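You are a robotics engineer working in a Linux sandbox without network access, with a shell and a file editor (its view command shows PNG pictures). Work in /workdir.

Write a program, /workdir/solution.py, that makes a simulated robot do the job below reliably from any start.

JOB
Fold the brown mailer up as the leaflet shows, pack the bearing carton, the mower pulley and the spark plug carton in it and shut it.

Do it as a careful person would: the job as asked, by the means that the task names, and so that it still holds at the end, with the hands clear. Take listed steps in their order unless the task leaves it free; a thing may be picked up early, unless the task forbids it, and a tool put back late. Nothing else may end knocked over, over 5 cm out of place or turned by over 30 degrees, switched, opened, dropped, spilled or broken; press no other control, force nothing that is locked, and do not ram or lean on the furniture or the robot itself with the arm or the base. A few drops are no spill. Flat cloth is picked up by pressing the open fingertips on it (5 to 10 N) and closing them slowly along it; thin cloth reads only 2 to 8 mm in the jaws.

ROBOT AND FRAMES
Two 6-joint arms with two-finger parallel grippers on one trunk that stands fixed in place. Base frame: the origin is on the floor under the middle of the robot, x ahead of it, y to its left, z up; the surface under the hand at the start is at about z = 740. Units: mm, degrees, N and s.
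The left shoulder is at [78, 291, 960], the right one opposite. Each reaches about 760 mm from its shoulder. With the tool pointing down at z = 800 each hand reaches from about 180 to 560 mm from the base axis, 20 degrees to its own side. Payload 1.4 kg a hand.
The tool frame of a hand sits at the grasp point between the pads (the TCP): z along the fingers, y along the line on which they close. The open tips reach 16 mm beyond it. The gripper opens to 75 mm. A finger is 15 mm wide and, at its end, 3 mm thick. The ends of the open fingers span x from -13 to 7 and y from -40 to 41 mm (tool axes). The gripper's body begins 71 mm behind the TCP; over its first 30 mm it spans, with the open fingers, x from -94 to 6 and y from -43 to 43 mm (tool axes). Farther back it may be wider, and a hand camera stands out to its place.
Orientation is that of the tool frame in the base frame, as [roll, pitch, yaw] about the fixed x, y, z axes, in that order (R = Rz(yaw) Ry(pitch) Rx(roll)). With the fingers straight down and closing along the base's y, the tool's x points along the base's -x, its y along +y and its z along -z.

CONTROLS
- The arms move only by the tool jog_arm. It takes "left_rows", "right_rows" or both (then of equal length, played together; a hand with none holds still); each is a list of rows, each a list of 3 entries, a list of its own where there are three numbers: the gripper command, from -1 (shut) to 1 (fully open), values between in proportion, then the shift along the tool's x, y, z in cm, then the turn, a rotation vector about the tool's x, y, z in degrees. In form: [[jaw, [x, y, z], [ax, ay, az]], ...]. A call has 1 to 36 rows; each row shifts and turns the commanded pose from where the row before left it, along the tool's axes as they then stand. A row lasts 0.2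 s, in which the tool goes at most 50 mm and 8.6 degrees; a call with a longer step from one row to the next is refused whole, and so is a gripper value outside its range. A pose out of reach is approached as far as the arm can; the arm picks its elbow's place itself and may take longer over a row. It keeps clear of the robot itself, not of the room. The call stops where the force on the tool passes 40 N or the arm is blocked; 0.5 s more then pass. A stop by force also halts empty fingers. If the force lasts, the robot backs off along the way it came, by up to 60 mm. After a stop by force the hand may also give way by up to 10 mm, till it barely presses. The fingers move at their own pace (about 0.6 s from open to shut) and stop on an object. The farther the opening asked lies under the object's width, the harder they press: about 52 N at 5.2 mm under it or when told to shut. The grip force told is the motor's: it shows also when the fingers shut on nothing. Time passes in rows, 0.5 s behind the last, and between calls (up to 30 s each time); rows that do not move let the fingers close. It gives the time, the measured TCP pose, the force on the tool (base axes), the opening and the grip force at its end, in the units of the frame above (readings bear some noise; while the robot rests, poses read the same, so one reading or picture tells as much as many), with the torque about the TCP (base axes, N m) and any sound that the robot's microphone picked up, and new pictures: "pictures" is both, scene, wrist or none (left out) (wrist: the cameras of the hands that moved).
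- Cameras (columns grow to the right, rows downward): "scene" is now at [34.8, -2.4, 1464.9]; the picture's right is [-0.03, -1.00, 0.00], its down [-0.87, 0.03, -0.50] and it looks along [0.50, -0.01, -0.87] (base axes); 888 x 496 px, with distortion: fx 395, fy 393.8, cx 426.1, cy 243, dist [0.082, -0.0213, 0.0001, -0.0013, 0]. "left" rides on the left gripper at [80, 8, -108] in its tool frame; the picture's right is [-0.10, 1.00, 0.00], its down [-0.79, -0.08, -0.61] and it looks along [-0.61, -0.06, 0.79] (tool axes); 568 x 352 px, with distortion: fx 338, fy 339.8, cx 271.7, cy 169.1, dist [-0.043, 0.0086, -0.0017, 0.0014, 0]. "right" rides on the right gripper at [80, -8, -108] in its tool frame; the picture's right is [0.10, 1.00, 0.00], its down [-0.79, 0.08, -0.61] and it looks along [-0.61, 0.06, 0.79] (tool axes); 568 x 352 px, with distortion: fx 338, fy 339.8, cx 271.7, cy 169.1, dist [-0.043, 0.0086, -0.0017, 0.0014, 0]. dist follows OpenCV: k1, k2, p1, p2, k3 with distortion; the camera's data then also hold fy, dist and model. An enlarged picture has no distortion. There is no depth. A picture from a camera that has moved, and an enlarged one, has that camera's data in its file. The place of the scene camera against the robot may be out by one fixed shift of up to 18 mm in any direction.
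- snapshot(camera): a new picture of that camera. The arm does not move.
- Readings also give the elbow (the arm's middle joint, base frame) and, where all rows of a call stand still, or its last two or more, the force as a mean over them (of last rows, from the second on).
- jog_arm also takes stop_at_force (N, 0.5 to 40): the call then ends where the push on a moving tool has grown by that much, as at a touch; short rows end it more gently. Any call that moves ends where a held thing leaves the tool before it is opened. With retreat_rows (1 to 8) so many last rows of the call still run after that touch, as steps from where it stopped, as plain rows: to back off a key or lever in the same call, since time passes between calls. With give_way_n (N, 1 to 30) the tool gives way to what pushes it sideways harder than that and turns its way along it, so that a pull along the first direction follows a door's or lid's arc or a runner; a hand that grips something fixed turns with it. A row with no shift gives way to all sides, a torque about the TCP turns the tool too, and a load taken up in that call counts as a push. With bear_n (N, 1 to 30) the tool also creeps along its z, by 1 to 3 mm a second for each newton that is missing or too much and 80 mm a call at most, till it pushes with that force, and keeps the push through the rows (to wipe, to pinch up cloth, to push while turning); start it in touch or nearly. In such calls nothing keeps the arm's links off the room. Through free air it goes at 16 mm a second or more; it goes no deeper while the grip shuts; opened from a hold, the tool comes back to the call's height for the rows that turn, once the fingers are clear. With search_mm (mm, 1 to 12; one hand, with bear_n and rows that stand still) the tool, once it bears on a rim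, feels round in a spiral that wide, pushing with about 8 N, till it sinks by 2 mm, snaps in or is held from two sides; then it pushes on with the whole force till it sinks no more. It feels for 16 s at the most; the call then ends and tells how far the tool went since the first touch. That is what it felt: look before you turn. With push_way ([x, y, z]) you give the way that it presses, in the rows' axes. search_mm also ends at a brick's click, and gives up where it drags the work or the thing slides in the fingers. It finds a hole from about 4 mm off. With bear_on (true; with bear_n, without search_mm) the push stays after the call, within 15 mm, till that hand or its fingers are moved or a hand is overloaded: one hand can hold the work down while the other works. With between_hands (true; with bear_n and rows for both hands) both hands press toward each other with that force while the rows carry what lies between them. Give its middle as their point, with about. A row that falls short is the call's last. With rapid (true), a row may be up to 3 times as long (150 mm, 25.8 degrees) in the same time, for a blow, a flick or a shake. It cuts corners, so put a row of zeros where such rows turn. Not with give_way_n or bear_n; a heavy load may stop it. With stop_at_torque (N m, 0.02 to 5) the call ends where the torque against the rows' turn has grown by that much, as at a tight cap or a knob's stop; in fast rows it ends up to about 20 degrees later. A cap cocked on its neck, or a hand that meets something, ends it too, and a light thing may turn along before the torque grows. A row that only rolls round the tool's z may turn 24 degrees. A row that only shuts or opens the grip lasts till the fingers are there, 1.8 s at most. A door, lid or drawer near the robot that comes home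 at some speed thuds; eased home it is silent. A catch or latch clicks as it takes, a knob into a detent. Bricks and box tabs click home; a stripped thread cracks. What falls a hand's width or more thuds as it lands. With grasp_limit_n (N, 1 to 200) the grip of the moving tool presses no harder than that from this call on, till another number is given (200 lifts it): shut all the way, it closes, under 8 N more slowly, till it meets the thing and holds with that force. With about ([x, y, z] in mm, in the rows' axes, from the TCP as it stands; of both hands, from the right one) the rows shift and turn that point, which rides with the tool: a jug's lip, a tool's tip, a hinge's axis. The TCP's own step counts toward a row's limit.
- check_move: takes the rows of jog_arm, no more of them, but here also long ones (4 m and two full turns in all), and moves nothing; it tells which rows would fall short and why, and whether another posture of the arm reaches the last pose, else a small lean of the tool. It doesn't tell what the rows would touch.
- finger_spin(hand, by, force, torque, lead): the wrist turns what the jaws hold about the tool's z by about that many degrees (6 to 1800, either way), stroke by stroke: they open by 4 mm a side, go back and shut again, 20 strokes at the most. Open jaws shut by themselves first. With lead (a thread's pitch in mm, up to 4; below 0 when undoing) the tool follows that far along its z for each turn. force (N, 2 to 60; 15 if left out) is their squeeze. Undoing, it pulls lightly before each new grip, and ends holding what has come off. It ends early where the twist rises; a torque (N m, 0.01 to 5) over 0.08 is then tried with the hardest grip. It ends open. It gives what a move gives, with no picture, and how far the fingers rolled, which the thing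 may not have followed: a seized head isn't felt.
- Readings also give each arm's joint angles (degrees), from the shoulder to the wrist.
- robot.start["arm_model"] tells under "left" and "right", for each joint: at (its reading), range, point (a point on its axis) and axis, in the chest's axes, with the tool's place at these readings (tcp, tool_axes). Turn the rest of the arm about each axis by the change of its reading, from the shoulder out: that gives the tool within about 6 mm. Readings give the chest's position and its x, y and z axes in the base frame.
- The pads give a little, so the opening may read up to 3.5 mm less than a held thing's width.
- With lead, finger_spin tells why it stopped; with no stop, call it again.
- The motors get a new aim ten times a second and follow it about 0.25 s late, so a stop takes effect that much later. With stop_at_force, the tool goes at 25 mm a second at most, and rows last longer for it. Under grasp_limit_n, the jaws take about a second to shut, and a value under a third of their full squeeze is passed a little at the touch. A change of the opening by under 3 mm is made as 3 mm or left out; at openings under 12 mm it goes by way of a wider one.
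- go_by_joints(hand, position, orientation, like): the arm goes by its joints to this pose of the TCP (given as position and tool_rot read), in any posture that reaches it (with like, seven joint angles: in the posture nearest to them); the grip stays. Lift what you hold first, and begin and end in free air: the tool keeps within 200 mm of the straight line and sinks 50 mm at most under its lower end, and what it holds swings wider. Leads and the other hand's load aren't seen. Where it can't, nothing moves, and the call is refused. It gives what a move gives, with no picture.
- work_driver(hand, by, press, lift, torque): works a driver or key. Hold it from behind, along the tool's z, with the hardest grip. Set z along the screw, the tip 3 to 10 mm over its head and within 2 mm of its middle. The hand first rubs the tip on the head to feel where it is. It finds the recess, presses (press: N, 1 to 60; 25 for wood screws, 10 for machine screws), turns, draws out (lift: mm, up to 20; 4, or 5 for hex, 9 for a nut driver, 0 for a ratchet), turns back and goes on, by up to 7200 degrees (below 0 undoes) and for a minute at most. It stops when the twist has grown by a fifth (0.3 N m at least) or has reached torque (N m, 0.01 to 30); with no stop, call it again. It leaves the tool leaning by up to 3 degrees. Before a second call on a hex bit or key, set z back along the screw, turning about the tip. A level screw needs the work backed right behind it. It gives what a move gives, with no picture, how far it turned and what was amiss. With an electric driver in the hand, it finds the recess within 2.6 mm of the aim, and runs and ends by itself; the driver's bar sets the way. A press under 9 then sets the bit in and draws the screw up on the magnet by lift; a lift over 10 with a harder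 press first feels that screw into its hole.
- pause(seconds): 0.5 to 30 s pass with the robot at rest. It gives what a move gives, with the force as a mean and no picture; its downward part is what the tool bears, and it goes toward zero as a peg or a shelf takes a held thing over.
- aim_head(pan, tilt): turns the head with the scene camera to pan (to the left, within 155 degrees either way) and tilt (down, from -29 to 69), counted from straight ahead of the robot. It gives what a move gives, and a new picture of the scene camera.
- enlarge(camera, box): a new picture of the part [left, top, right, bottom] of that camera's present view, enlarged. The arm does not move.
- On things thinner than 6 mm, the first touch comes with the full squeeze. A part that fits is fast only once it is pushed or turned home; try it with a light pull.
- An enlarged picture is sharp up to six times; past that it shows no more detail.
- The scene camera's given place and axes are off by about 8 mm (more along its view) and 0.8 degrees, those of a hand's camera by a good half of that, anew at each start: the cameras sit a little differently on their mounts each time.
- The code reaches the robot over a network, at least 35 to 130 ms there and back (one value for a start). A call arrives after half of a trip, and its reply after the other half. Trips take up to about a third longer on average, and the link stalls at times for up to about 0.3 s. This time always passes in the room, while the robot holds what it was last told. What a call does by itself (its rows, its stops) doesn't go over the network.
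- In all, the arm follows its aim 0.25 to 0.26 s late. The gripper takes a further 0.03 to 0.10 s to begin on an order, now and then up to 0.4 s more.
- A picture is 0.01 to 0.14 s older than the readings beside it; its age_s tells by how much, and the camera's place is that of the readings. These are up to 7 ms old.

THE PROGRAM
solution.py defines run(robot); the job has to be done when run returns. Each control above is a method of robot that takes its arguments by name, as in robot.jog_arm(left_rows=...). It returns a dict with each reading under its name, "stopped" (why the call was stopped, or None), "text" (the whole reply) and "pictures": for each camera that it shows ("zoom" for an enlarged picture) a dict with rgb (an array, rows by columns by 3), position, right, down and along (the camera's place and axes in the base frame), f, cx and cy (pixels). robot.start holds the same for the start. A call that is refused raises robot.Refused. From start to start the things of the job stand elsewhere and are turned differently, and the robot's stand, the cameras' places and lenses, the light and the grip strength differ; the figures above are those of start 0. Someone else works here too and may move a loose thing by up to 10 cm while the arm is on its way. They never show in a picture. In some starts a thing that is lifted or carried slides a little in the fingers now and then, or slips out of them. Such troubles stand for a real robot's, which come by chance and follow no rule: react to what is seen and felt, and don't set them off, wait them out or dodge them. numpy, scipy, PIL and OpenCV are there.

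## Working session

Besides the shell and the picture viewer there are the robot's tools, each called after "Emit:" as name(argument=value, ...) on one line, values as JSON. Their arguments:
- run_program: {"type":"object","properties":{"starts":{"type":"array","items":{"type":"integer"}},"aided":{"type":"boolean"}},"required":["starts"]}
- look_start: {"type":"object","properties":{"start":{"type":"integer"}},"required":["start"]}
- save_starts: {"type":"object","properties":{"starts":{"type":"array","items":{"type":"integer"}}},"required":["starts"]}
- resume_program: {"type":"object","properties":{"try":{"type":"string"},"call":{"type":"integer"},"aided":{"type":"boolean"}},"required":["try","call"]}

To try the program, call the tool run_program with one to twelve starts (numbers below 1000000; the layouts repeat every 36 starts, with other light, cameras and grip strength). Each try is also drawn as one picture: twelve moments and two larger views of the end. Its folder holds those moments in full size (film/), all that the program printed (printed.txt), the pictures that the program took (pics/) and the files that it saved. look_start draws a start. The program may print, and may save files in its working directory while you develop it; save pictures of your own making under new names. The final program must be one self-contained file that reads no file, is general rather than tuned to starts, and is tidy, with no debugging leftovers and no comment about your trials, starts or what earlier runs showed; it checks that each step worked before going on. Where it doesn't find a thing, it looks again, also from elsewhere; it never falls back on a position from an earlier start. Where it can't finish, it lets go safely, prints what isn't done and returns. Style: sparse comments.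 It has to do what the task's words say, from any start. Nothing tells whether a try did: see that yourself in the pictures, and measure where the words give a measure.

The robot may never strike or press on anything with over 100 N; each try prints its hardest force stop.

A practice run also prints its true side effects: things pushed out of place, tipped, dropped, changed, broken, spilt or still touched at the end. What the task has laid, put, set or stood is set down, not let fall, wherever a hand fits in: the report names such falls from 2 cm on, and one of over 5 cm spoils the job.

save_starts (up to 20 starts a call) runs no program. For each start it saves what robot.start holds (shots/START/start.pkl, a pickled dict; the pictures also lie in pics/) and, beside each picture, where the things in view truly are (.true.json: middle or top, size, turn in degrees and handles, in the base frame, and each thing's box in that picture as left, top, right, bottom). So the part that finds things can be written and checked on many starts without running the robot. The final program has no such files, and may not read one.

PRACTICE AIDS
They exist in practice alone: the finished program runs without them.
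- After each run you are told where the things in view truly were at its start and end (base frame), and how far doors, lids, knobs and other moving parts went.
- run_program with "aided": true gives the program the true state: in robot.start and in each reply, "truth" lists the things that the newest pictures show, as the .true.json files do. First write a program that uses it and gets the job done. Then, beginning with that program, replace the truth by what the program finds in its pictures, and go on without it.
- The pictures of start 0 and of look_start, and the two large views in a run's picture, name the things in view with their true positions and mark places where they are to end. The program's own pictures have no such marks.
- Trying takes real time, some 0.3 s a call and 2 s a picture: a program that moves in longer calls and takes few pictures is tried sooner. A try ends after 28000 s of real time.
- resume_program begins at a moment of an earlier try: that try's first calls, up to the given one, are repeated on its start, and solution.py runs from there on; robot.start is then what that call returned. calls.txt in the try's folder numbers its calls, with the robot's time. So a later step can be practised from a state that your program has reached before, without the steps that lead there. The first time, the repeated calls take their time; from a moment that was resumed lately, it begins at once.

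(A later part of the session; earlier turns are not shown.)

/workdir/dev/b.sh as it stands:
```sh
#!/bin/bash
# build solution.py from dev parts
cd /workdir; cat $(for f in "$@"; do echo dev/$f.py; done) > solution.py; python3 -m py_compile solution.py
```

```bash
cd /workdir; wc -l src/*.py; cat src/b.sh
```

```text
    22 src/all.py
    45 src/card.py
   344 src/core.py
    46 src/dbg.py
   871 src/job.py
    26 src/m1.py
     6 src/m2.py
    14 src/m3.py
    10 src/m4.py
     5 src/m5.py
    19 src/main.py
     1 src/r.py
   257 src/see.py
  1666 total
#!/bin/bash
# b.sh [main]  -> debug build with the given main file; b.sh final -> final build
cd /workdir/src
if [ "$1" = final ]; then cat core.py card.py see.py job.py main.py | grep -v '#D$' > ../solution.py
else cat core.py card.py see.py job.py dbg.py $(for f in "${@:-main}"; do echo $f.py; done) > ../solution.py; fi
python3 -m py_compile ../solution.py
```

```bash
cd /workdir; cat src/core.py
```

```text
"""Fold the roll-end mailer, pack three things in it and shut it."""
import re

import cv2
import numpy as np
from scipy.optimize import least_squares
from scipy.spatial.transform import Rotation

HANDS = ('left', 'right')
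TABLE = 740.0
TIP = np.array([2.0, 0.0, 16.0])


class Failed(Exception):
    pass


# ---------------------------------------------------------------- geometry

def sind(a):
    return np.sin(np.radians(a))


def cosd(a):
    return np.cos(np.radians(a))


def wrap(a):
    return (a + 180) % 360 - 180


def norm(v):
    return float(np.linalg.norm(v))


def capped(v, limit):
    return v * min(1.0, limit / max(norm(v), 1e-9))


def rotv(v):
    return cv2.Rodrigues(np.radians(np.asarray(v, float)))[0]


def rvec(R):
    return np.degrees(Rotation.from_matrix(R).as_rotvec())


def rx(a):
    return rotv([a, 0, 0])


def ry(a):
    return rotv([0, a, 0])


def rz(a):
    return rotv([0, 0, a])


def pose(p, R=np.eye(3)):
    T = np.eye(4)
    T[:3, :3], T[:3, 3] = R, p
    return T


def inv(T):
    return pose(-T[:3, :3].T @ T[:3, 3], T[:3, :3].T)


def apply(T, p):
    return np.asarray(p, float) @ T[:3, :3].T + T[:3, 3]


def about(p, R):
    return pose(p - R @ np.asarray(p, float), R)


def up(z):
    return pose([0, 0, z])


def back(d):
    return pose([0, 0, -d])


def nudge(x):
    return pose(x[:3], rotv(x[3:6]))


def lerp(A, B, t):
    return pose(A[:3, 3] + t * (B[:3, 3] - A[:3, 3]), A[:3, :3] @ rotv(t * rvec(A[:3, :3].T @ B[:3, :3])))


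def gap(A, B):
    return norm(B[:3, 3] - A[:3, 3]), norm(rvec(A[:3, :3].T @ B[:3, :3]))


def on_table(x, y, yaw):
    return pose([x, y, TABLE], rz(yaw))


def yaw_of(T):
    return float(np.degrees(np.arctan2(T[1, 0], T[0, 0])))


def tool(tip, along, camera, offset=0.0):
    """Tool pose that has its fingertips (or a point beside them) at tip."""
    z = np.asarray(along, float) / norm(along)
    x = camera - z * (z @ camera)
    x /= norm(x)
    R = np.c_[x, np.cross(z, x), z]
    return pose(tip - R @ (TIP + [0, offset, 0]), R)


def sided(hand, T):
    """Poses are written for the right hand and mirrored for the left."""
    return T if hand == 'right' else np.diag([-1.0, 1, 1, 1]) @ T @ np.diag([1.0, -1, 1, 1])


def other(hand):
    return 'left' if hand == 'right' else 'right'


# ---------------------------------------------------------------- arm model

LOW = np.array([-145, -85, 25, -85, 9, -114.0])
HIGH = np.array([170, 115, 172, 85, 171, 114.0])
STIFFNESS = np.radians([80, 80, 80, 10, 10, 10.0]) * 1000
FLANGE = np.array([[0, 0, 1], [0, 1, 0], [-1, 0, 0.0]])
FOREARM = np.hypot(245, 60)
HULL = np.array([[x, y, z] for z in (-70, -100) for x in (-94, 6) for y in (-45, 45)]
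                + [[100, 0, -102], [100, 0, -134], [-90, 0, -166], [2, 0, -166]], float)


def forward(hand, q):
    s = 1 if hand == 'left' else -1
    R = rz(-s * q[0])
    p = np.array([60, 300 * s, 960.0]) + R @ [20, 0, 0]
    for turn, link in ((q[1], [0, 0, 264]), (q[2] - 90, [245, 0, 60]), (q[3], [74, 0, 0])):
        R = R @ ry(turn)
        p = p + R @ link
    R = R @ rz(s * (q[4] - 90)) @ rx(-s * q[5])
    return pose(p + R @ [166.3, 0, -44], R @ FLANGE)


def joints(hand, T):
    s = 1 if hand == 'left' else -1
    d = apply(T, [-44, 0, -166.3]) - [60, 300 * s, 960]
    heading = np.degrees(np.arctan2(d[1], d[0]))
    N = rz(-heading) @ T[:3, :3] @ FLANGE.T
    yaw = np.degrees(np.arcsin(np.clip(N[1, 0], -1, 1)))
    pitch = (np.degrees(np.arctan2(-N[2, 0], N[0, 0])) + 120) % 360 - 120
    N = (ry(pitch) @ rz(yaw)).T @ N
    c = rz(-heading) @ d - [20, 0, 0] - ry(pitch) @ [74, 0, 0]
    bend = np.arccos(np.clip((c[0] ** 2 + c[2] ** 2 - 264 ** 2 - FOREARM ** 2) / (528 * FOREARM), -1, 1))
    q1 = np.degrees(np.arctan2(c[0], c[2]) - np.arctan2(FOREARM * np.sin(bend), 264 + FOREARM * np.cos(bend)))
    q2 = np.degrees(bend + np.arctan2(60, 245))
    return np.array([-s * heading, q1, q2, pitch - q1 - q2 + 90, 90 + s * yaw,
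                     -s * np.degrees(np.arctan2(N[2, 1], N[1, 1]))])


def margin(hand, T):
    q = joints(hand, T)
    return float(min((q - LOW).min(), (HIGH - q).min()))


def ease(hand, T):
    """The least of what the joints have left, in degrees, and of the room to chest and table, in mm."""
    x, y, z = apply(T, HULL).T
    return min(margin(hand, T), np.max([x - 165, np.abs(y) - 440, z - 905], 0).min(), z.min() - TABLE - 12)


def sag(q):
    """Degrees by which the gears give under the arm's own weight."""
    wrist = 1.5 * cosd(q[1] + q[2] + q[3] - 90)
    elbow = wrist + 4.9 * cosd(q[1] + q[2] - 104)
    return np.array([0, 0.07 * (elbow + 8.5 * sind(q[1])), 0.09 * elbow, 0.45 * wrist, 0, 0])


def nearest(hand, T, last=None, shift=0.0):
    """Joint angles that come nearest to T within the limits and without a leap from last."""
    q, low, high = joints(hand, T), LOW + shift, HIGH + shift
    if (q > low).all() and (q < high).all() and (last is None or np.abs(q - last).max() < 25):
        return q
    start = np.clip(q if last is None else last, low + 0.1, high - 0.1)

    def miss(q):
        U = forward(hand, q)
        return np.r_[apply(U - T, TIP), 0.8 * rvec(U[:3, :3].T @ T[:3, :3]), 0.15 * (q - start)]
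    return least_squares(miss, start, bounds=(low, high), max_nfev=20).x


def loaded(hand, T, force, at=TIP):
    """The command under which the soft arm stands at T while it exerts force."""
    q = nearest(hand, T)
    U = forward(hand, q)
    lever = np.array([apply(forward(hand, q + d) - U, at) for d in np.eye(6) * 0.01]) * np.degrees(100)
    return forward(hand, q + lever @ force / STIFFNESS) @ inv(U) @ T


# ---------------------------------------------------------------- motion

class Arms:
    """Plays paths of (true pose, opening in mm), allowing for the joints' offsets and lag."""

    def __init__(self, robot):
        self.robot, self.reply = robot, dict(robot.start)
        self.zero = {h: np.zeros(6) for h in HANDS}
        self.trim = {h: np.zeros(3) for h in HANDS}
        self.sent = {h: (self.angles(h), self.reading(h)) for h in HANDS}
        self.jaws = {h: self.width(h) for h in HANDS}
        self.clicks = 0

    def reading(self, hand):
        turn = Rotation.from_euler('xyz', self.reply[hand + '_tool_rot'], degrees=True)
        return pose(self.reply[hand + '_position'], turn.as_matrix())

    def angles(self, hand):
        return np.delete(self.reply[hand + '_joint angles'], 2)

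    def width(self, hand):
        return self.reply[hand + '_grip_width']

    def true(self, hand, q):
        return q + self.zero[hand] + sag(q)

    def pose(self, hand):
        return forward(hand, self.true(hand, self.angles(hand)))

    def tip(self, hand):
        return apply(self.pose(hand), TIP)

    def wanted(self, hand):
        return self.true(hand, self.sent[hand][0])

    def aim(self, hand):
        return pose(-self.trim[hand]) @ forward(hand, self.wanted(hand))

    def call(self, name, **args):
        reply = getattr(self.robot, name)(**args)
        self.reply.update(reply)
        self.clicks += sum(line.count('click') for line in reply['text'].split('\n') if line.startswith('heard'))
        return reply

    def wait(self, seconds):
        self.call('pause', seconds=seconds)

    def drive(self, steps, **options):
        """Runs steps of {hand: (joint command, opening)}. Returns False if it could not go all the way."""
        setbacks = 0
        while steps and setbacks < 6:
            batch, passed, last = [], [], {h: self.sent[h][0] for h in HANDS}
            for i, step in enumerate(steps):
                if len(batch) >= 36 or step.keys() != steps[0].keys():
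                    break
                gaps = [gap(forward(h, last[h]), forward(h, q)) for h, (q, _) in step.items()]
                n = int(max(max(d / 44, a / 8) for d, a in gaps)) + 1
                for k in range(1, n + 1):
                    batch.append({h: (last[h] + (q - last[h]) * k / n, jaws) for h, (q, jaws) in step.items()})
                    passed.append(i + (k == n))
                last.update({h: q for h, (q, _) in step.items()})
            batch, sent = batch[:36], [dict(self.sent)]
            rows = {h + '_rows': [] for h in batch[0]}
            for step in batch:
                sent.append({**sent[-1], **{h: (q, forward(h, q)) for h, (q, _) in step.items()}})
                for h, (_, self.jaws[h]) in step.items():
                    D = inv(sent[-2][h][1]) @ sent[-1][h][1]
                    rows[h + '_rows'].append([float(np.clip(self.jaws[h] / 37.5 - 1, -1, 1)),
                                              capped(D[:3, 3] / 10, 4.99).tolist(), capped(rvec(D[:3, :3]), 8.59).tolist()])
            reply = self.call('jog_arm', **rows, **options)
            done, self.sent = len(batch), sent[-1]
            short = re.search(r'can: rows? (\d+)', reply['text'])
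            if reply['stopped']:
                held = {h: (self.sent[h][0], self.jaws[h]) for h in HANDS}
                self.sent = {h: (self.angles(h), self.reading(h)) for h in HANDS}
                row = re.search(r'row (\d+)', reply['stopped'])
                if 'left the tool' not in reply['stopped'] or not row:
                    return False
                steps, setbacks = steps[([0] + passed)[int(row[1]) - 1]:], setbacks + 1
                steps, done = [{**held, **steps[0]}] + steps[1:], 0
            elif short:
                done, setbacks = int(short[1]), setbacks + 1
                self.sent = {h: sent[done - (h + ' hand out of reach' in reply['text'])][h] for h in HANDS}
                done = min(done + 2, len(batch))
            steps = steps[([0] + passed)[done]:]
        return not steps

    def play(self, paths, **options):
        count, steps, last = max(map(len, paths.values())), [], {h: self.wanted(h) for h in paths}
        for i in range(count):
            steps.append({})
            for h, path in paths.items():
                T, jaws = path[min(i, len(path) - 1)]
                q = last[h] = nearest(h, pose(self.trim[h]) @ T, last[h], self.zero[h])
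                steps[-1][h] = q - self.zero[h] - sag(q - self.zero[h]), jaws
        return self.drive(steps, **options)

    def line(self, hand, goals, jaws=None, mm=35, deg=7):
        A, path = self.aim(hand), []
        for B in goals if isinstance(goals, list) else [goals]:
            d, a = gap(A, B)
            n = int(max(d / mm, a / deg)) + 1
            path += [(lerp(A, B, (i + 1) / n), self.jaws[hand] if jaws is None else jaws) for i in range(n)]
            A = B
        return path

    def move(self, goals, jaws=None, mm=35, deg=7, **options):
        return self.play({h: self.line(h, T, jaws, mm, deg) for h, T in goals.items()}, **options)

    def travel(self, goals, jaws=None, settle=True, **options):
        """Through free air: the tips go straight, the wrist turns the way that its joints allow."""
        paths = {}
        for h, stops in goals.items():
            A, qa, paths[h] = self.aim(h), self.wanted(h), []
            self.trim[h] = np.zeros(3)
            for B in stops if isinstance(stops, list) else [stops]:
                qb = nearest(h, B, None, self.zero[h])
                B = forward(h, qb)
                n = int(max(gap(A, B)[0] / 38, norm((qb - qa)[3:]) / 7.5)) + 1
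                for t in np.linspace(0, 1, n + 1)[1:]:
                    R = forward(h, qa + t * (qb - qa))[:3, :3]
                    tip = apply(A + t * (B - A), TIP)
                    paths[h].append((pose(tip - R @ TIP, R), self.jaws[h] if jaws is None else jaws))
                A, qa = B, qb
        done = self.play(paths, **options)
        if done and settle:
            self.settle(goals)
        return done

    def settle(self, hands):
        """Takes out the lag of hands that rest in free air; later paths keep the correction."""
        for _ in range(2):
            paths = {}
            for h in hands:
                T = self.aim(h)
                lag = apply(T, TIP) - self.tip(h)
                if norm(lag) > 1.5:
                    self.trim[h] = capped(self.trim[h] + 0.8 * lag, 14)
                    paths[h] = [(T, self.jaws[h])]
            if paths:
                self.play(paths)

    def grip(self, hands, jaws=0.0, rows=3, **options):
        return self.drive([{h: (self.sent[h][0], jaws) for h in hands}] * rows, **options)
```

```bash
cd /workdir; cat src/main.py src/all.py src/dbg.py
```

```text
STEPS = (('finding the mailer', Job.calibrate), ('making room', Job.clear_table),
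         ('the back wall', Job.fold_back), ('the back ears', Job.turn_back_ears),
         ('the front wall', Job.fold_front), ('the front ears', Job.turn_front_ears),
         ('the right side', Job.fold_right), ('the left side', Job.fold_left), ('packing', Job.pack),
         ('the flap', Job.fold_flap), ('the wings', Job.crease_wings), ('shutting the lid', Job.shut_lid))


def run(robot):
    job = Job(robot)
    for i, (_, step) in enumerate(STEPS):
        try:
            step(job)
        except (Failed, robot.Refused) as trouble:
            job.let_go()
            print(f'Stopped: {trouble}. Not done:', ', '.join(name for name, _ in STEPS[i:]))
            return
    print('The mailer is folded, packed and shut.')

_print=print
def print(*a,**k):
    with open('log.txt','a') as f:_print(*a,**k,file=f)
def where(g):
    if TRUE:g.call('snapshot',camera='scene');print('  items',*[n.split()[0]+' '+I(apply(inv(true_pose()),TRUE[n]['centre'])) for n in SHAPES if n in TRUE])
Arms.where=where
def run(robot):
    import traceback
    g=resume(robot) if 'SAVED' in globals() else Job(robot)
    try:
        for i,(name,step) in enumerate(STEPS):
            if i<getattr(g,'stage',0):continue
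            if i>=globals().get('STOP',99):return _print('stopped before',name)
            g.stage=i;step(g);g.stage=i+1
            if i==0:gauge(g)
            g.note('== '+name)
        _print('DONE')
    except Failed as e:print('FAILED',e);_print('FAILED in',name,e);g.note('end')
    except Exception:print(traceback.format_exc());_print('CRASH in',name);g.note('end')
    finally:
        if TRUE:print('final',{short(k):round(v) for k,v in true_folds().items()});g.where()
import pickle
np.set_printoptions(precision=1,suppress=True,linewidth=200)
LOG=[];LAST={};TRUE={}
NM={'front wall':'front','back wall':'back','lid':'lid','tuck flap':'tuck'}
for _s in HANDS:NM.update({_s+' front ear':_s+' front ear',_s+' back ear':_s+' back ear',_s+' lid wing':_s+' wing',_s+' outer wall':_s+' outer',_s+' wall top':_s+' top',_s+' inner wall':_s+' inner'})
_call=Arms.call
def _logged(s,name,**k):
    r=_call(s,name,**k)
    x=[l for l in r['text'].split('\n') if l and not l.startswith(('left_','right_','clock','chest','head pan','stops so far')) and 'cx and cy' not in l and 'joints allow' not in l and l!='taken' and name not in('enlarge','aim_head')]
    if x:print(' >>',' | '.join(x).replace('out of reach, approached as far as the arm can','OOR').replace('; the commanded pose is now the measured one','').replace(' (1 is at the shoulder)','')[:130])
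    for t in r.get('truth',[]):TRUE[t['name'].replace('brown mailer ','')]=t
    LOG.append(dict(name=name,clock=s.reply['clock'],pose={h:s.pose(h) for h in HANDS},width={h:s.width(h) for h in HANDS},truth=dict(TRUE),M=getattr(s,'M',None),folds=dict(getattr(s,'folds',{}))))
    return r
Arms.call=_logged
def true_pose():
    m=TRUE['brown mailer'];return on_table(*m['centre'][:2],m['yaw'])
def true_folds():return {NM[n]:t['now'] for n,t in TRUE.items() if n in NM}
def short(n):return ''.join(w[0] for w in n.split()) if ' ' in n else n
def I(a):return ','.join('%.0f'%x for x in a).replace('-0','0')
def note(s,tag,hands='',shot=True):
    aided=bool(TRUE)
    if shot and aided:s.call('snapshot',camera='scene')
    o='%s #%d %.0fs'%(tag,len(LOG)+N0,s.reply['clock']);M=s.M
    if aided:
        m=TRUE['brown mailer'];D=inv(M)@GAUGE[0]@true_pose();o+=' (%s/%d)'%(I([*D[:2,3],m['centre'][2]-741,yaw_of(D)]),m['tilt'])
    for h in HANDS:
        if h[0] in hands:o+=' %s[%s e%s w%.0f]'%(h[0].upper(),I(apply(inv(M),s.tip(h))),I(M[:3,:3].T@apply(s.pose(h)-s.aim(h),TIP)),s.width(h))
    for n,a in sorted(true_folds().items()):
        if abs(LAST.get(n,0)-a)>=2.5:LAST[n]=a;o+=' %s=%.0f'%(short(n),a)
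    print(o);STATES[len(LOG)+N0]=s.reply['clock'],pickle.dumps({k:v for k,v in s.__dict__.items() if k not in('robot','reply','wide','sight')})
    pickle.dump((LOG,STATES),open('log.pkl','wb'))
GAUGE=[np.eye(4)]
def gauge(s):
    if TRUE:s.call('snapshot',camera='scene');GAUGE[0]=s.gauge=s.M@inv(true_pose())
def seen(s,M,folds,share,free=()):
    if 'brown mailer' not in TRUE:return print('  saw',I([*M[:2,3],yaw_of(M)]),'%.2f'%share,*['%s=%.0f'%(short(n),folds[n]) for n in free])
    D=inv(GAUGE[0]@true_pose())@M;F=true_folds()
    print('  saw',I([*M[:2,3],yaw_of(M)]),'e'+I([*D[:2,3],yaw_of(D)]),'%.2f'%share,*['%s=%.0f/%.0f'%(short(n),folds[n],F.get(n,-99)) for n in free])
def resume(robot):
    global N0
    import zlib
    r=robot.pause(seconds=.5);robot.start.update({k:v for k,v in r.items() if k!='clock'});g=Job(robot);N0,S=SAVED[min(SAVED,key=lambda c:abs(c-robot.start['clock']))];N0+=1
    g.__dict__.update(pickle.loads(zlib.decompress(S)));GAUGE[0]=getattr(g,'gauge',np.eye(4));g.n0=N0-1;g.trim={h:t if len(t)==3 else np.zeros(3) for h,t in g.trim.items()}
    g.wide=View(g.call('snapshot',camera='scene')['pictures']['scene']);return g
STATES={};N0=0
Arms.note=note;Arms.seen=seen
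```

```bash
cd /workdir; cat src/card.py src/see.py
```

```text
# ---------------------------------------------------------------- the mailer
# Its frame: u to the right, v towards the lid, w up, from the middle of its floor.

def both_sides(half):
    return half + [(-u, v) for u, v in half[::-1]]


def panels():
    """name: (parent, point on the crease, axis of the crease, outline on the flat blank)"""
    ear = [(105, 70), (163, 70), (167.3, 74.4), (167.3, 115.5), (142, 129.3), (105, 132)]
    wing = [(97, 136.3), (106.5, 137.6), (115, 141.6), (124.6, 148.9), (136.8, 162.4), (147, 177.2),
            (154.6, 191.4), (154.6, 235.5), (97, 256)]
    inner = [(182.1, -64), (247.3, -60.7), (247.3, -50), (250.5, -47), (250.5, -23), (247.3, -20.5),
             (247.3, 20.5), (250.5, 23), (250.5, 47), (247.3, 50), (247.3, 60.7), (182.1, 64)]
    out = {
        'floor': (None, None, None, both_sides([(108.2, -66.5), (108.2, 66.5)])),
        'front': ('floor', (0, -66.5), (-1, 0),
                  both_sides([(3, -122.5), (8, -126), (11, -133.2), (105, -133.2), (105, -66.5)])),
        'back': ('floor', (0, 66.5), (1, 0), both_sides([(105, 66.5), (105, 133.2)])),
        'lid': ('back', (0, 133.2), (1, 0), both_sides([(97, 133.2), (97, 263)])),
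        'tuck': ('lid', (0, 263), (1, 0),
                 both_sides([(92.3, 263), (92.3, 301), (90.5, 310), (86, 316.5), (79, 321), (70, 322.7)]))}
    for hand, s in zip(HANDS, (-1, 1)):
        for name, parent, crease, outline in (
                ('front ear', 'front', 105, [(u, -v) for u, v in ear]),
                ('back ear', 'back', 105, ear),
                ('wing', 'lid', 97, wing),
                ('outer', 'floor', 108.2, [(108.2, -67.5), (175.3, -67.5), (175.3, 67.5), (108.2, 67.5)]),
                ('top', hand + ' outer', 175.3, [(175.3, -64.3), (182.1, -64), (182.1, 64), (175.3, 64.3)]),
                ('inner', hand + ' top', 182.1, inner)):
            out[f'{hand} {name}'] = (parent, (s * crease, 0), (0, -s), [(s * u, v) for u, v in outline])
    return out


PANELS = panels()


def place(name, folds):
    """Takes points of a panel from the flat blank to the folded mailer."""
    parent, point, axis, _ = PANELS[name]
    if parent is None:
        return np.eye(4)
    return place(parent, folds) @ about([*point, 1.5], rotv(np.array([*axis, 0]) * folds.get(name, 0)))
# ---------------------------------------------------------------- sight

CELL = 4.0
GRID = np.stack(np.meshgrid(np.arange(0, 1000, CELL), np.arange(-800, 800, CELL), indexing='ij'), -1)


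def ramp(x, low, high):
    return np.clip((x - low) / (high - low), 0, 1)


def sample(image, pixels):
    flat = pixels.reshape(-1, 2).astype(np.float32)
    flat = np.r_[flat, np.zeros((256 - len(flat) % 256, 2), np.float32)].reshape(-1, 256, 2)
    return cv2.remap(image, flat, None, cv2.INTER_LINEAR).ravel()[:pixels.size // 2].reshape(pixels.shape[:-1])


class View:
    """A picture without distortion, its camera, and what each pixel looks like."""

    def __init__(self, picture):
        axes = np.c_[picture['right'], picture['down'], picture['along']]
        self.pose = pose(picture['position'], Rotation.from_matrix(axes).as_matrix())
        self.focus = np.array([picture['f'], picture.get('fy', picture['f'])])
        self.centre = np.array([picture['cx'], picture['cy']])
        K = np.diag([*self.focus, 1.0])
        K[:2, 2] = self.centre
        self.rgb = cv2.undistort(picture['rgb'], K, np.array(picture.get('dist', np.zeros(5)), float))
        r, g, b = cv2.split(np.log(cv2.GaussianBlur(self.rgb.astype(np.float32), (0, 0), 0.7) + 8))
        # Colours are told by how they differ from the green table's, whatever the light.
        green = (r - g < 0.02) & (g - b > 0.05) & (g > 3.9)
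        usual = [np.median(c[green]) for c in (r - g, g - b, g)] if green.sum() > 2000 else [-0.07, 0.19, 4.8]
        red, yellow, light = self.red, self.yellow, self.light = r - g - usual[0], g - b - usual[1], g - usual[2]
        self.golden = ramp(yellow - red, 0.25, 0.4) * ramp(light, -1.2, -0.8)
        self.blue = ramp(yellow, -0.3, -0.45)
        self.pale = np.maximum(ramp(yellow - 0.3 * red, -0.08, -0.14) * ramp(light, -0.8, -0.4),
                               ramp(light, 0.4, 0.55) * ramp(yellow, 0.0, -0.05))
        self.table = ramp(red, 0.2, 0.06) * ramp(yellow, -0.2, -0.1) * ramp(light, -1.7, -1.3) * (1 - self.golden)
        self.card = (ramp(red, 0.06, 0.2) * ramp(yellow - np.maximum(0, 0.6 * red - 0.15), -0.04, 0.05)
                     * ramp(yellow - red, 0.35, 0.25) * ramp(light, -1.4, -1.0))
        self.behind = np.maximum(self.table, ramp(light, 0.2, 0.35) * ramp(yellow, 0.06, 0.0))

    def showing(self, name):
        """How much each pixel looks like the named thing, and like what lies round it."""
        near_blue = cv2.dilate(cv2.blur(self.blue, (3, 3)), np.ones((int(self.focus[0] / 20),) * 2))
        own = {SPARK: self.golden, BEARING: np.maximum(self.blue, self.pale * near_blue),
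               PULLEY: self.pale * (1 - near_blue)}[name]
        return own, np.maximum(self.table, self.card) * (1 - own)

    def project(self, points, camera=None):
        p = apply(inv(self.pose if camera is None else camera), points)
        return p[..., :2] / np.maximum(p[..., 2:], 15) * self.focus + self.centre

    def from_above(self, image):
        return sample(image, self.project(np.dstack([GRID, np.full(GRID.shape[:2], TABLE)])))

    def cast(self, points):
        """Where points seem to lie on the table, in cells of the grid."""
        eye = self.pose[:3, 3]
        return ((eye + (points - eye) * (TABLE - eye[2]) / (points[:, 2:] - eye[2]))[:, :2] - GRID[0, 0])[:, ::-1] / CELL


def dotted(outline, step=5.0):
    corners = np.array(outline, float)
    return np.concatenate([np.linspace(a, b, int(norm(b - a) / step) + 2)[:-1]
                           for a, b in zip(corners, np.roll(corners, -1, 0))])


def slab(outline, heights, step=5.0):
    dots = dotted(outline, step)
    return np.array([np.c_[dots, np.full(len(dots), w)] for w in heights])


RIMS = {name: slab(panel[3], (0.0, 3.0)) for name, panel in PANELS.items()}
CUTS = np.cumsum([len(ring) for rings in RIMS.values() for ring in rings])[:-1]
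CUT_EDGES = {'front': [(-95, -133.2), (95, -133.2)], 'tuck': [(-70, 322.7), (70, 322.7)],
             'front ear': [(112, -131.5), (142, -129.3), (167.3, -115.5)],
             'back ear': [(112, 131.5), (142, 129.3), (167.3, 115.5)], 'wing': [(102, 254.2), (154.6, 235.5)]}


def prism(outline, height):
    rings = slab(outline, np.linspace(0, height, 5), 2.5)
    return rings.reshape(-1, 3), np.arange(1, 5) * rings.shape[1]


def oblong(a, b):
    return [(-a, -b), (a, -b), (a, b), (-a, b)]


SPARK, BEARING, PULLEY = 'spark plug carton', 'bearing carton', 'mower pulley'
SHAPES = {SPARK: prism(oblong(42, 15), 18), BEARING: prism(oblong(27, 27), 16),
          PULLEY: prism([(27 * cosd(a), 27 * sind(a)) for a in range(0, 360, 15)], 16)}
ALIKE = {SPARK: 180, BEARING: 90, PULLEY: 10}


def rims(folds):
    """Dots round both faces of all panels, in the mailer's frame."""
    return np.concatenate([apply(place(name, folds), rings).reshape(-1, 3) for name, rings in RIMS.items()])


def shadow(dots, cuts, shape):
    mask = np.zeros(shape, np.uint8)
    for ring in np.split(np.int32(np.clip(dots, -5000, 5000) * 8), cuts):
        cv2.fillPoly(mask, [ring], 1, shift=3)
    return mask


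def stencil(dots, cuts, band):
    """+1 inside the outline and -1 in a band round it, and the cell of its corner."""
    corner = np.floor(dots.min(0)) - band - 1
    mask = shadow(dots - corner, cuts, tuple(np.int32(dots.max(0) - corner)[::-1] + band + 2))
    wide = cv2.dilate(mask, cv2.getStructuringElement(cv2.MORPH_ELLIPSE, (2 * band + 1,) * 2))
    return np.float32(2.0 * mask - wide), corner


def search(view, above, dots, cuts, start, turns, reach, band=5):
    """The pose near start at which the outline of dots covers most of a map, and how well (up to 1)."""
    best = start, -1.0
    for turn in turns:
        T = start @ pose([0, 0, 0], rz(turn))
        kernel, corner = stencil(view.cast(apply(T, dots)), cuts, band)
        score = cv2.filter2D(above, -1, kernel, anchor=(0, 0), borderType=cv2.BORDER_CONSTANT) / np.abs(kernel).sum()
        shift = GRID - GRID[0, 0] - corner[::-1] * CELL
        score[(np.abs(shift) > reach).any(-1)] = -1
        cell = np.unravel_index(score.argmax(), score.shape)
        if score[cell] > best[1]:
            best = pose([*shift[cell], 0]) @ T, float(score[cell])
    return best


def match(inner, outer, dots, cuts, reach):
    """Pairs dots on the drawn outline with edges from inner to outer: (which, normals, places, dots in sight)."""
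    mask = np.float32(shadow(dots, cuts, inner.shape))
    way = np.concatenate([np.roll(ring, -1, 0) - np.roll(ring, 1, 0) for ring in np.split(dots, cuts)])
    normal = way[:, ::-1] * [1, -1] / (np.linalg.norm(way, axis=1, keepdims=True) + 1e-6)
    side = sample(mask, dots - 1.6 * normal) - sample(mask, dots + 1.6 * normal)
    normal *= np.sign(side)[:, None]
    framed = (dots > 4).all(1) & (dots < np.array(mask.shape[::-1]) - 5).all(1)
    index = np.flatnonzero((np.abs(side) > 0.75) & framed & (sample(mask, dots + 5 * normal) < 0.1))
    steps = np.arange(-reach - 5, reach + 5.1, 0.5)
    line = dots[index, None] + steps[:, None] * normal[index, None]
    a, b = sample(inner, line).cumsum(1), sample(outer, line).cumsum(1)
    score = (a[:, 10:-10] - a[:, :-20] + b[:, 20:] - b[:, 10:-10]) / 20
    best = np.argmax(score - 0.15 * np.abs(steps[10:-10]) / reach, 1)
    good = (score[np.arange(len(index)), best] > 0.68) & (best > 0) & (best < score.shape[1] - 1)
    places = (dots[index] * normal[index]).sum(1) + steps[10 + best] + 0.25
    in_sight = (a + b)[:, -1] > 0.6 * len(steps)
    return index[good], normal[index][good], places[good], (good | in_sight).sum()


def align(images, draw, cuts, spread, reaches=(24, 16, 10, 6, 4, 3)):
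    """The x for which draw(x), dots for each (inner, outer) image, lies on the edges, and the share that does."""
    spread = np.asarray(spread, float)
    x = np.zeros(len(spread))
    for reach in reaches:
        pairs = [match(*image, dots, cuts, reach) for image, dots in zip(images, draw(x))]

        def miss(x):
            return np.concatenate([(dots[i] * n).sum(1) - p for dots, (i, n, p, _) in zip(draw(x), pairs)])
        first = miss(x)
        J = np.array([(miss(x + d) - first) / 0.1 for d in np.eye(len(x)) * 0.1]).T
        step = np.zeros(len(x))
        for soft in reach / np.array([1, 2, 3, 3, 3]):
            weight = 0.1 / (1 + ((first + J @ step) / soft) ** 2) ** 2 / max(soft / 2, 1)
            step = -np.linalg.solve(J.T * weight @ J + np.diag(spread ** -2), J.T * weight @ first + x / spread ** 2)
        x = x + step
    return x, (np.abs(miss(x)) < 2).sum() / max(len(draw(x)[0]) / 20, sum(p[3] for p in pairs))


def unfold(view, M, folds, creases):
    """Tries each crease through its range for the outline that covers most card and least else."""
    image = cv2.blur(view.card - view.behind, (3, 3))[1::3, 1::3]

    def cover(angles):
        return (image * shadow(view.project(apply(M, rims(angles))) / 3, CUTS, image.shape)).sum()
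    for name in creases:
        options = [{**folds, name: a} for a in range(-20, 150, 8)]
        best = max(options, key=cover)
        folds = best if cover(best) > 1.01 * cover(folds) else folds
    return folds


def fluted(view, M, folds, name, angles):
    """The angle at which a panel's cut edge lies best on the dashes of the flutes, and how clear they are."""
    corners = np.array(CUT_EDGES[name.split(' ', 1)[-1] if name.startswith(HANDS) else name], float)
    line = np.concatenate([np.linspace(a, b, int(norm(b - a))) for a, b in zip(corners, corners[1:])])
    line = np.c_[line * [-1 if name.startswith('left') else 1, 1], np.full(len(line), 1.5)]
    pixels = view.project(np.array([apply(M @ place(name, {**folds, name: a}), line) for a in angles]))
    light, card = sample(view.light, pixels), sample(cv2.blur(view.card, (5, 5)), pixels) > 0.25
    dashes = np.minimum(np.abs(light[:, 3:] - light[:, :-3]), 0.5) * card[:, 3:] * card[:, :-3]
    score = cv2.GaussianBlur(dashes.mean(1)[:, None], (1, 0), 0, sigmaY=1.5)
    return float(angles[score.argmax()]), float(score.max())


def spot(view, name, near=None, reach=130):
    """The likeliest pose of a thing, anywhere or near a pose, and how well it fits."""
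    own, around = map(view.from_above, view.showing(name))
    if name == PULLEY:
        # The leaflet and the robot are as pale as the pulley, but much larger.
        disc = cv2.getStructuringElement(cv2.MORPH_ELLIPSE, (25, 25))
        own *= 1 - cv2.morphologyEx(np.uint8(view.from_above(view.table) - own < 0.5), cv2.MORPH_OPEN, disc)
    start, reach = (on_table(440, 0, 0), [330, 600]) if near is None else (near, reach)
    return search(view, own - around, *SHAPES[name], start, range(0, ALIKE[name], 10), reach, 3)


def trace(view, name, T):
    """A thing's pose, made to fit its edges, and the share of them that do."""
    dots, cuts = SHAPES[name]

    def moved(x):
        return T @ pose([*x[:2], 0], rz(x[2]))
    x, share = align([view.showing(name)], lambda x: [view.project(apply(moved(x), dots))], cuts,
                     [10, 10, 10], np.array([8, 6, 4, 3]) * max(1, view.focus[0] / 900))
    return moved(x), share


def fingertips(views):
    """Pixels of the two open fingertips, which stay dark in all of a hand's pictures."""
    _, labels, stats, _ = cv2.connectedComponentsWithStats(np.uint8(np.max([v.rgb.max(2) for v in views], 0) < 100))
    dark, middle, tips = (stats[:, 4] > 3000)[labels] & (labels > 0), int(views[0].centre[0]), []
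    for left in (middle - 135, middle + 30):
        rows, columns = np.nonzero(dark[70:, left:left + 105])
        if not len(rows):
            raise Failed('the hand cameras do not show the fingers')
        top = rows < rows.min() + 3
        tips.append([left + columns[top].mean(), 68.5 + rows[top].mean()])
    return np.array(tips)


def calibrate(scene, shots, M):
    """Fits the flat blank's pose, the scene camera, and each hand's camera and joint offsets to all pictures.

    shots[hand] lists (view, joint readings, tool reading).
    """
    ends, flat, mounts = np.array([[3.3, -39.3, 16], [3.3, 39.3, 16]]), rims({}), {}
    for h in HANDS:
        views = [s[0] for s in shots[h]]
        nominal = inv(shots[h][0][2]) @ views[0].pose
        nominal[:3, 3] = np.mean([(inv(T) @ v.pose)[:3, 3] for v, _, T in shots[h]], 0)
        tips = fingertips(views)
        fit = least_squares(lambda x: (views[0].project(ends, nominal @ pose(x)) - tips).ravel(), np.zeros(3))
        mounts[h] = nominal @ pose(fit.x)

    def unpack(x):
        hands = {h: (y[:6], pose(y[6:9]) @ about(TIP, rotv(y[9:])) @ mounts[h]) for h, y in zip(HANDS, x[9:].reshape(2, 12))}
        return M @ pose([*x[:2], 0], rz(x[2])), nudge(x[3:9]), hands

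    def draw(x):
        blank, fix, hands = unpack(x)
        dots = apply(blank, flat)
        return [scene.project(dots, scene.pose @ fix)] + [
            v.project(dots, forward(h, q + hands[h][0] + sag(q)) @ hands[h][1]) for h in HANDS for v, q, _ in shots[h]]
    views = [scene] + [s[0] for h in HANDS for s in shots[h]]
    spread = [30, 30, 3, 12, 12, 16, 0.8, 0.8, 0.8] + 2 * [1, 1, 1.2, 3, 3, 4, 0.4, 0.4, 0.4, 0.5, 0.5, 0.5]
    x, share = align([(v.card, v.behind) for v in views], draw, CUTS, spread, (50, 40, 30, 20, 12, 8, 5, 4))
    return *unpack(x), share
```

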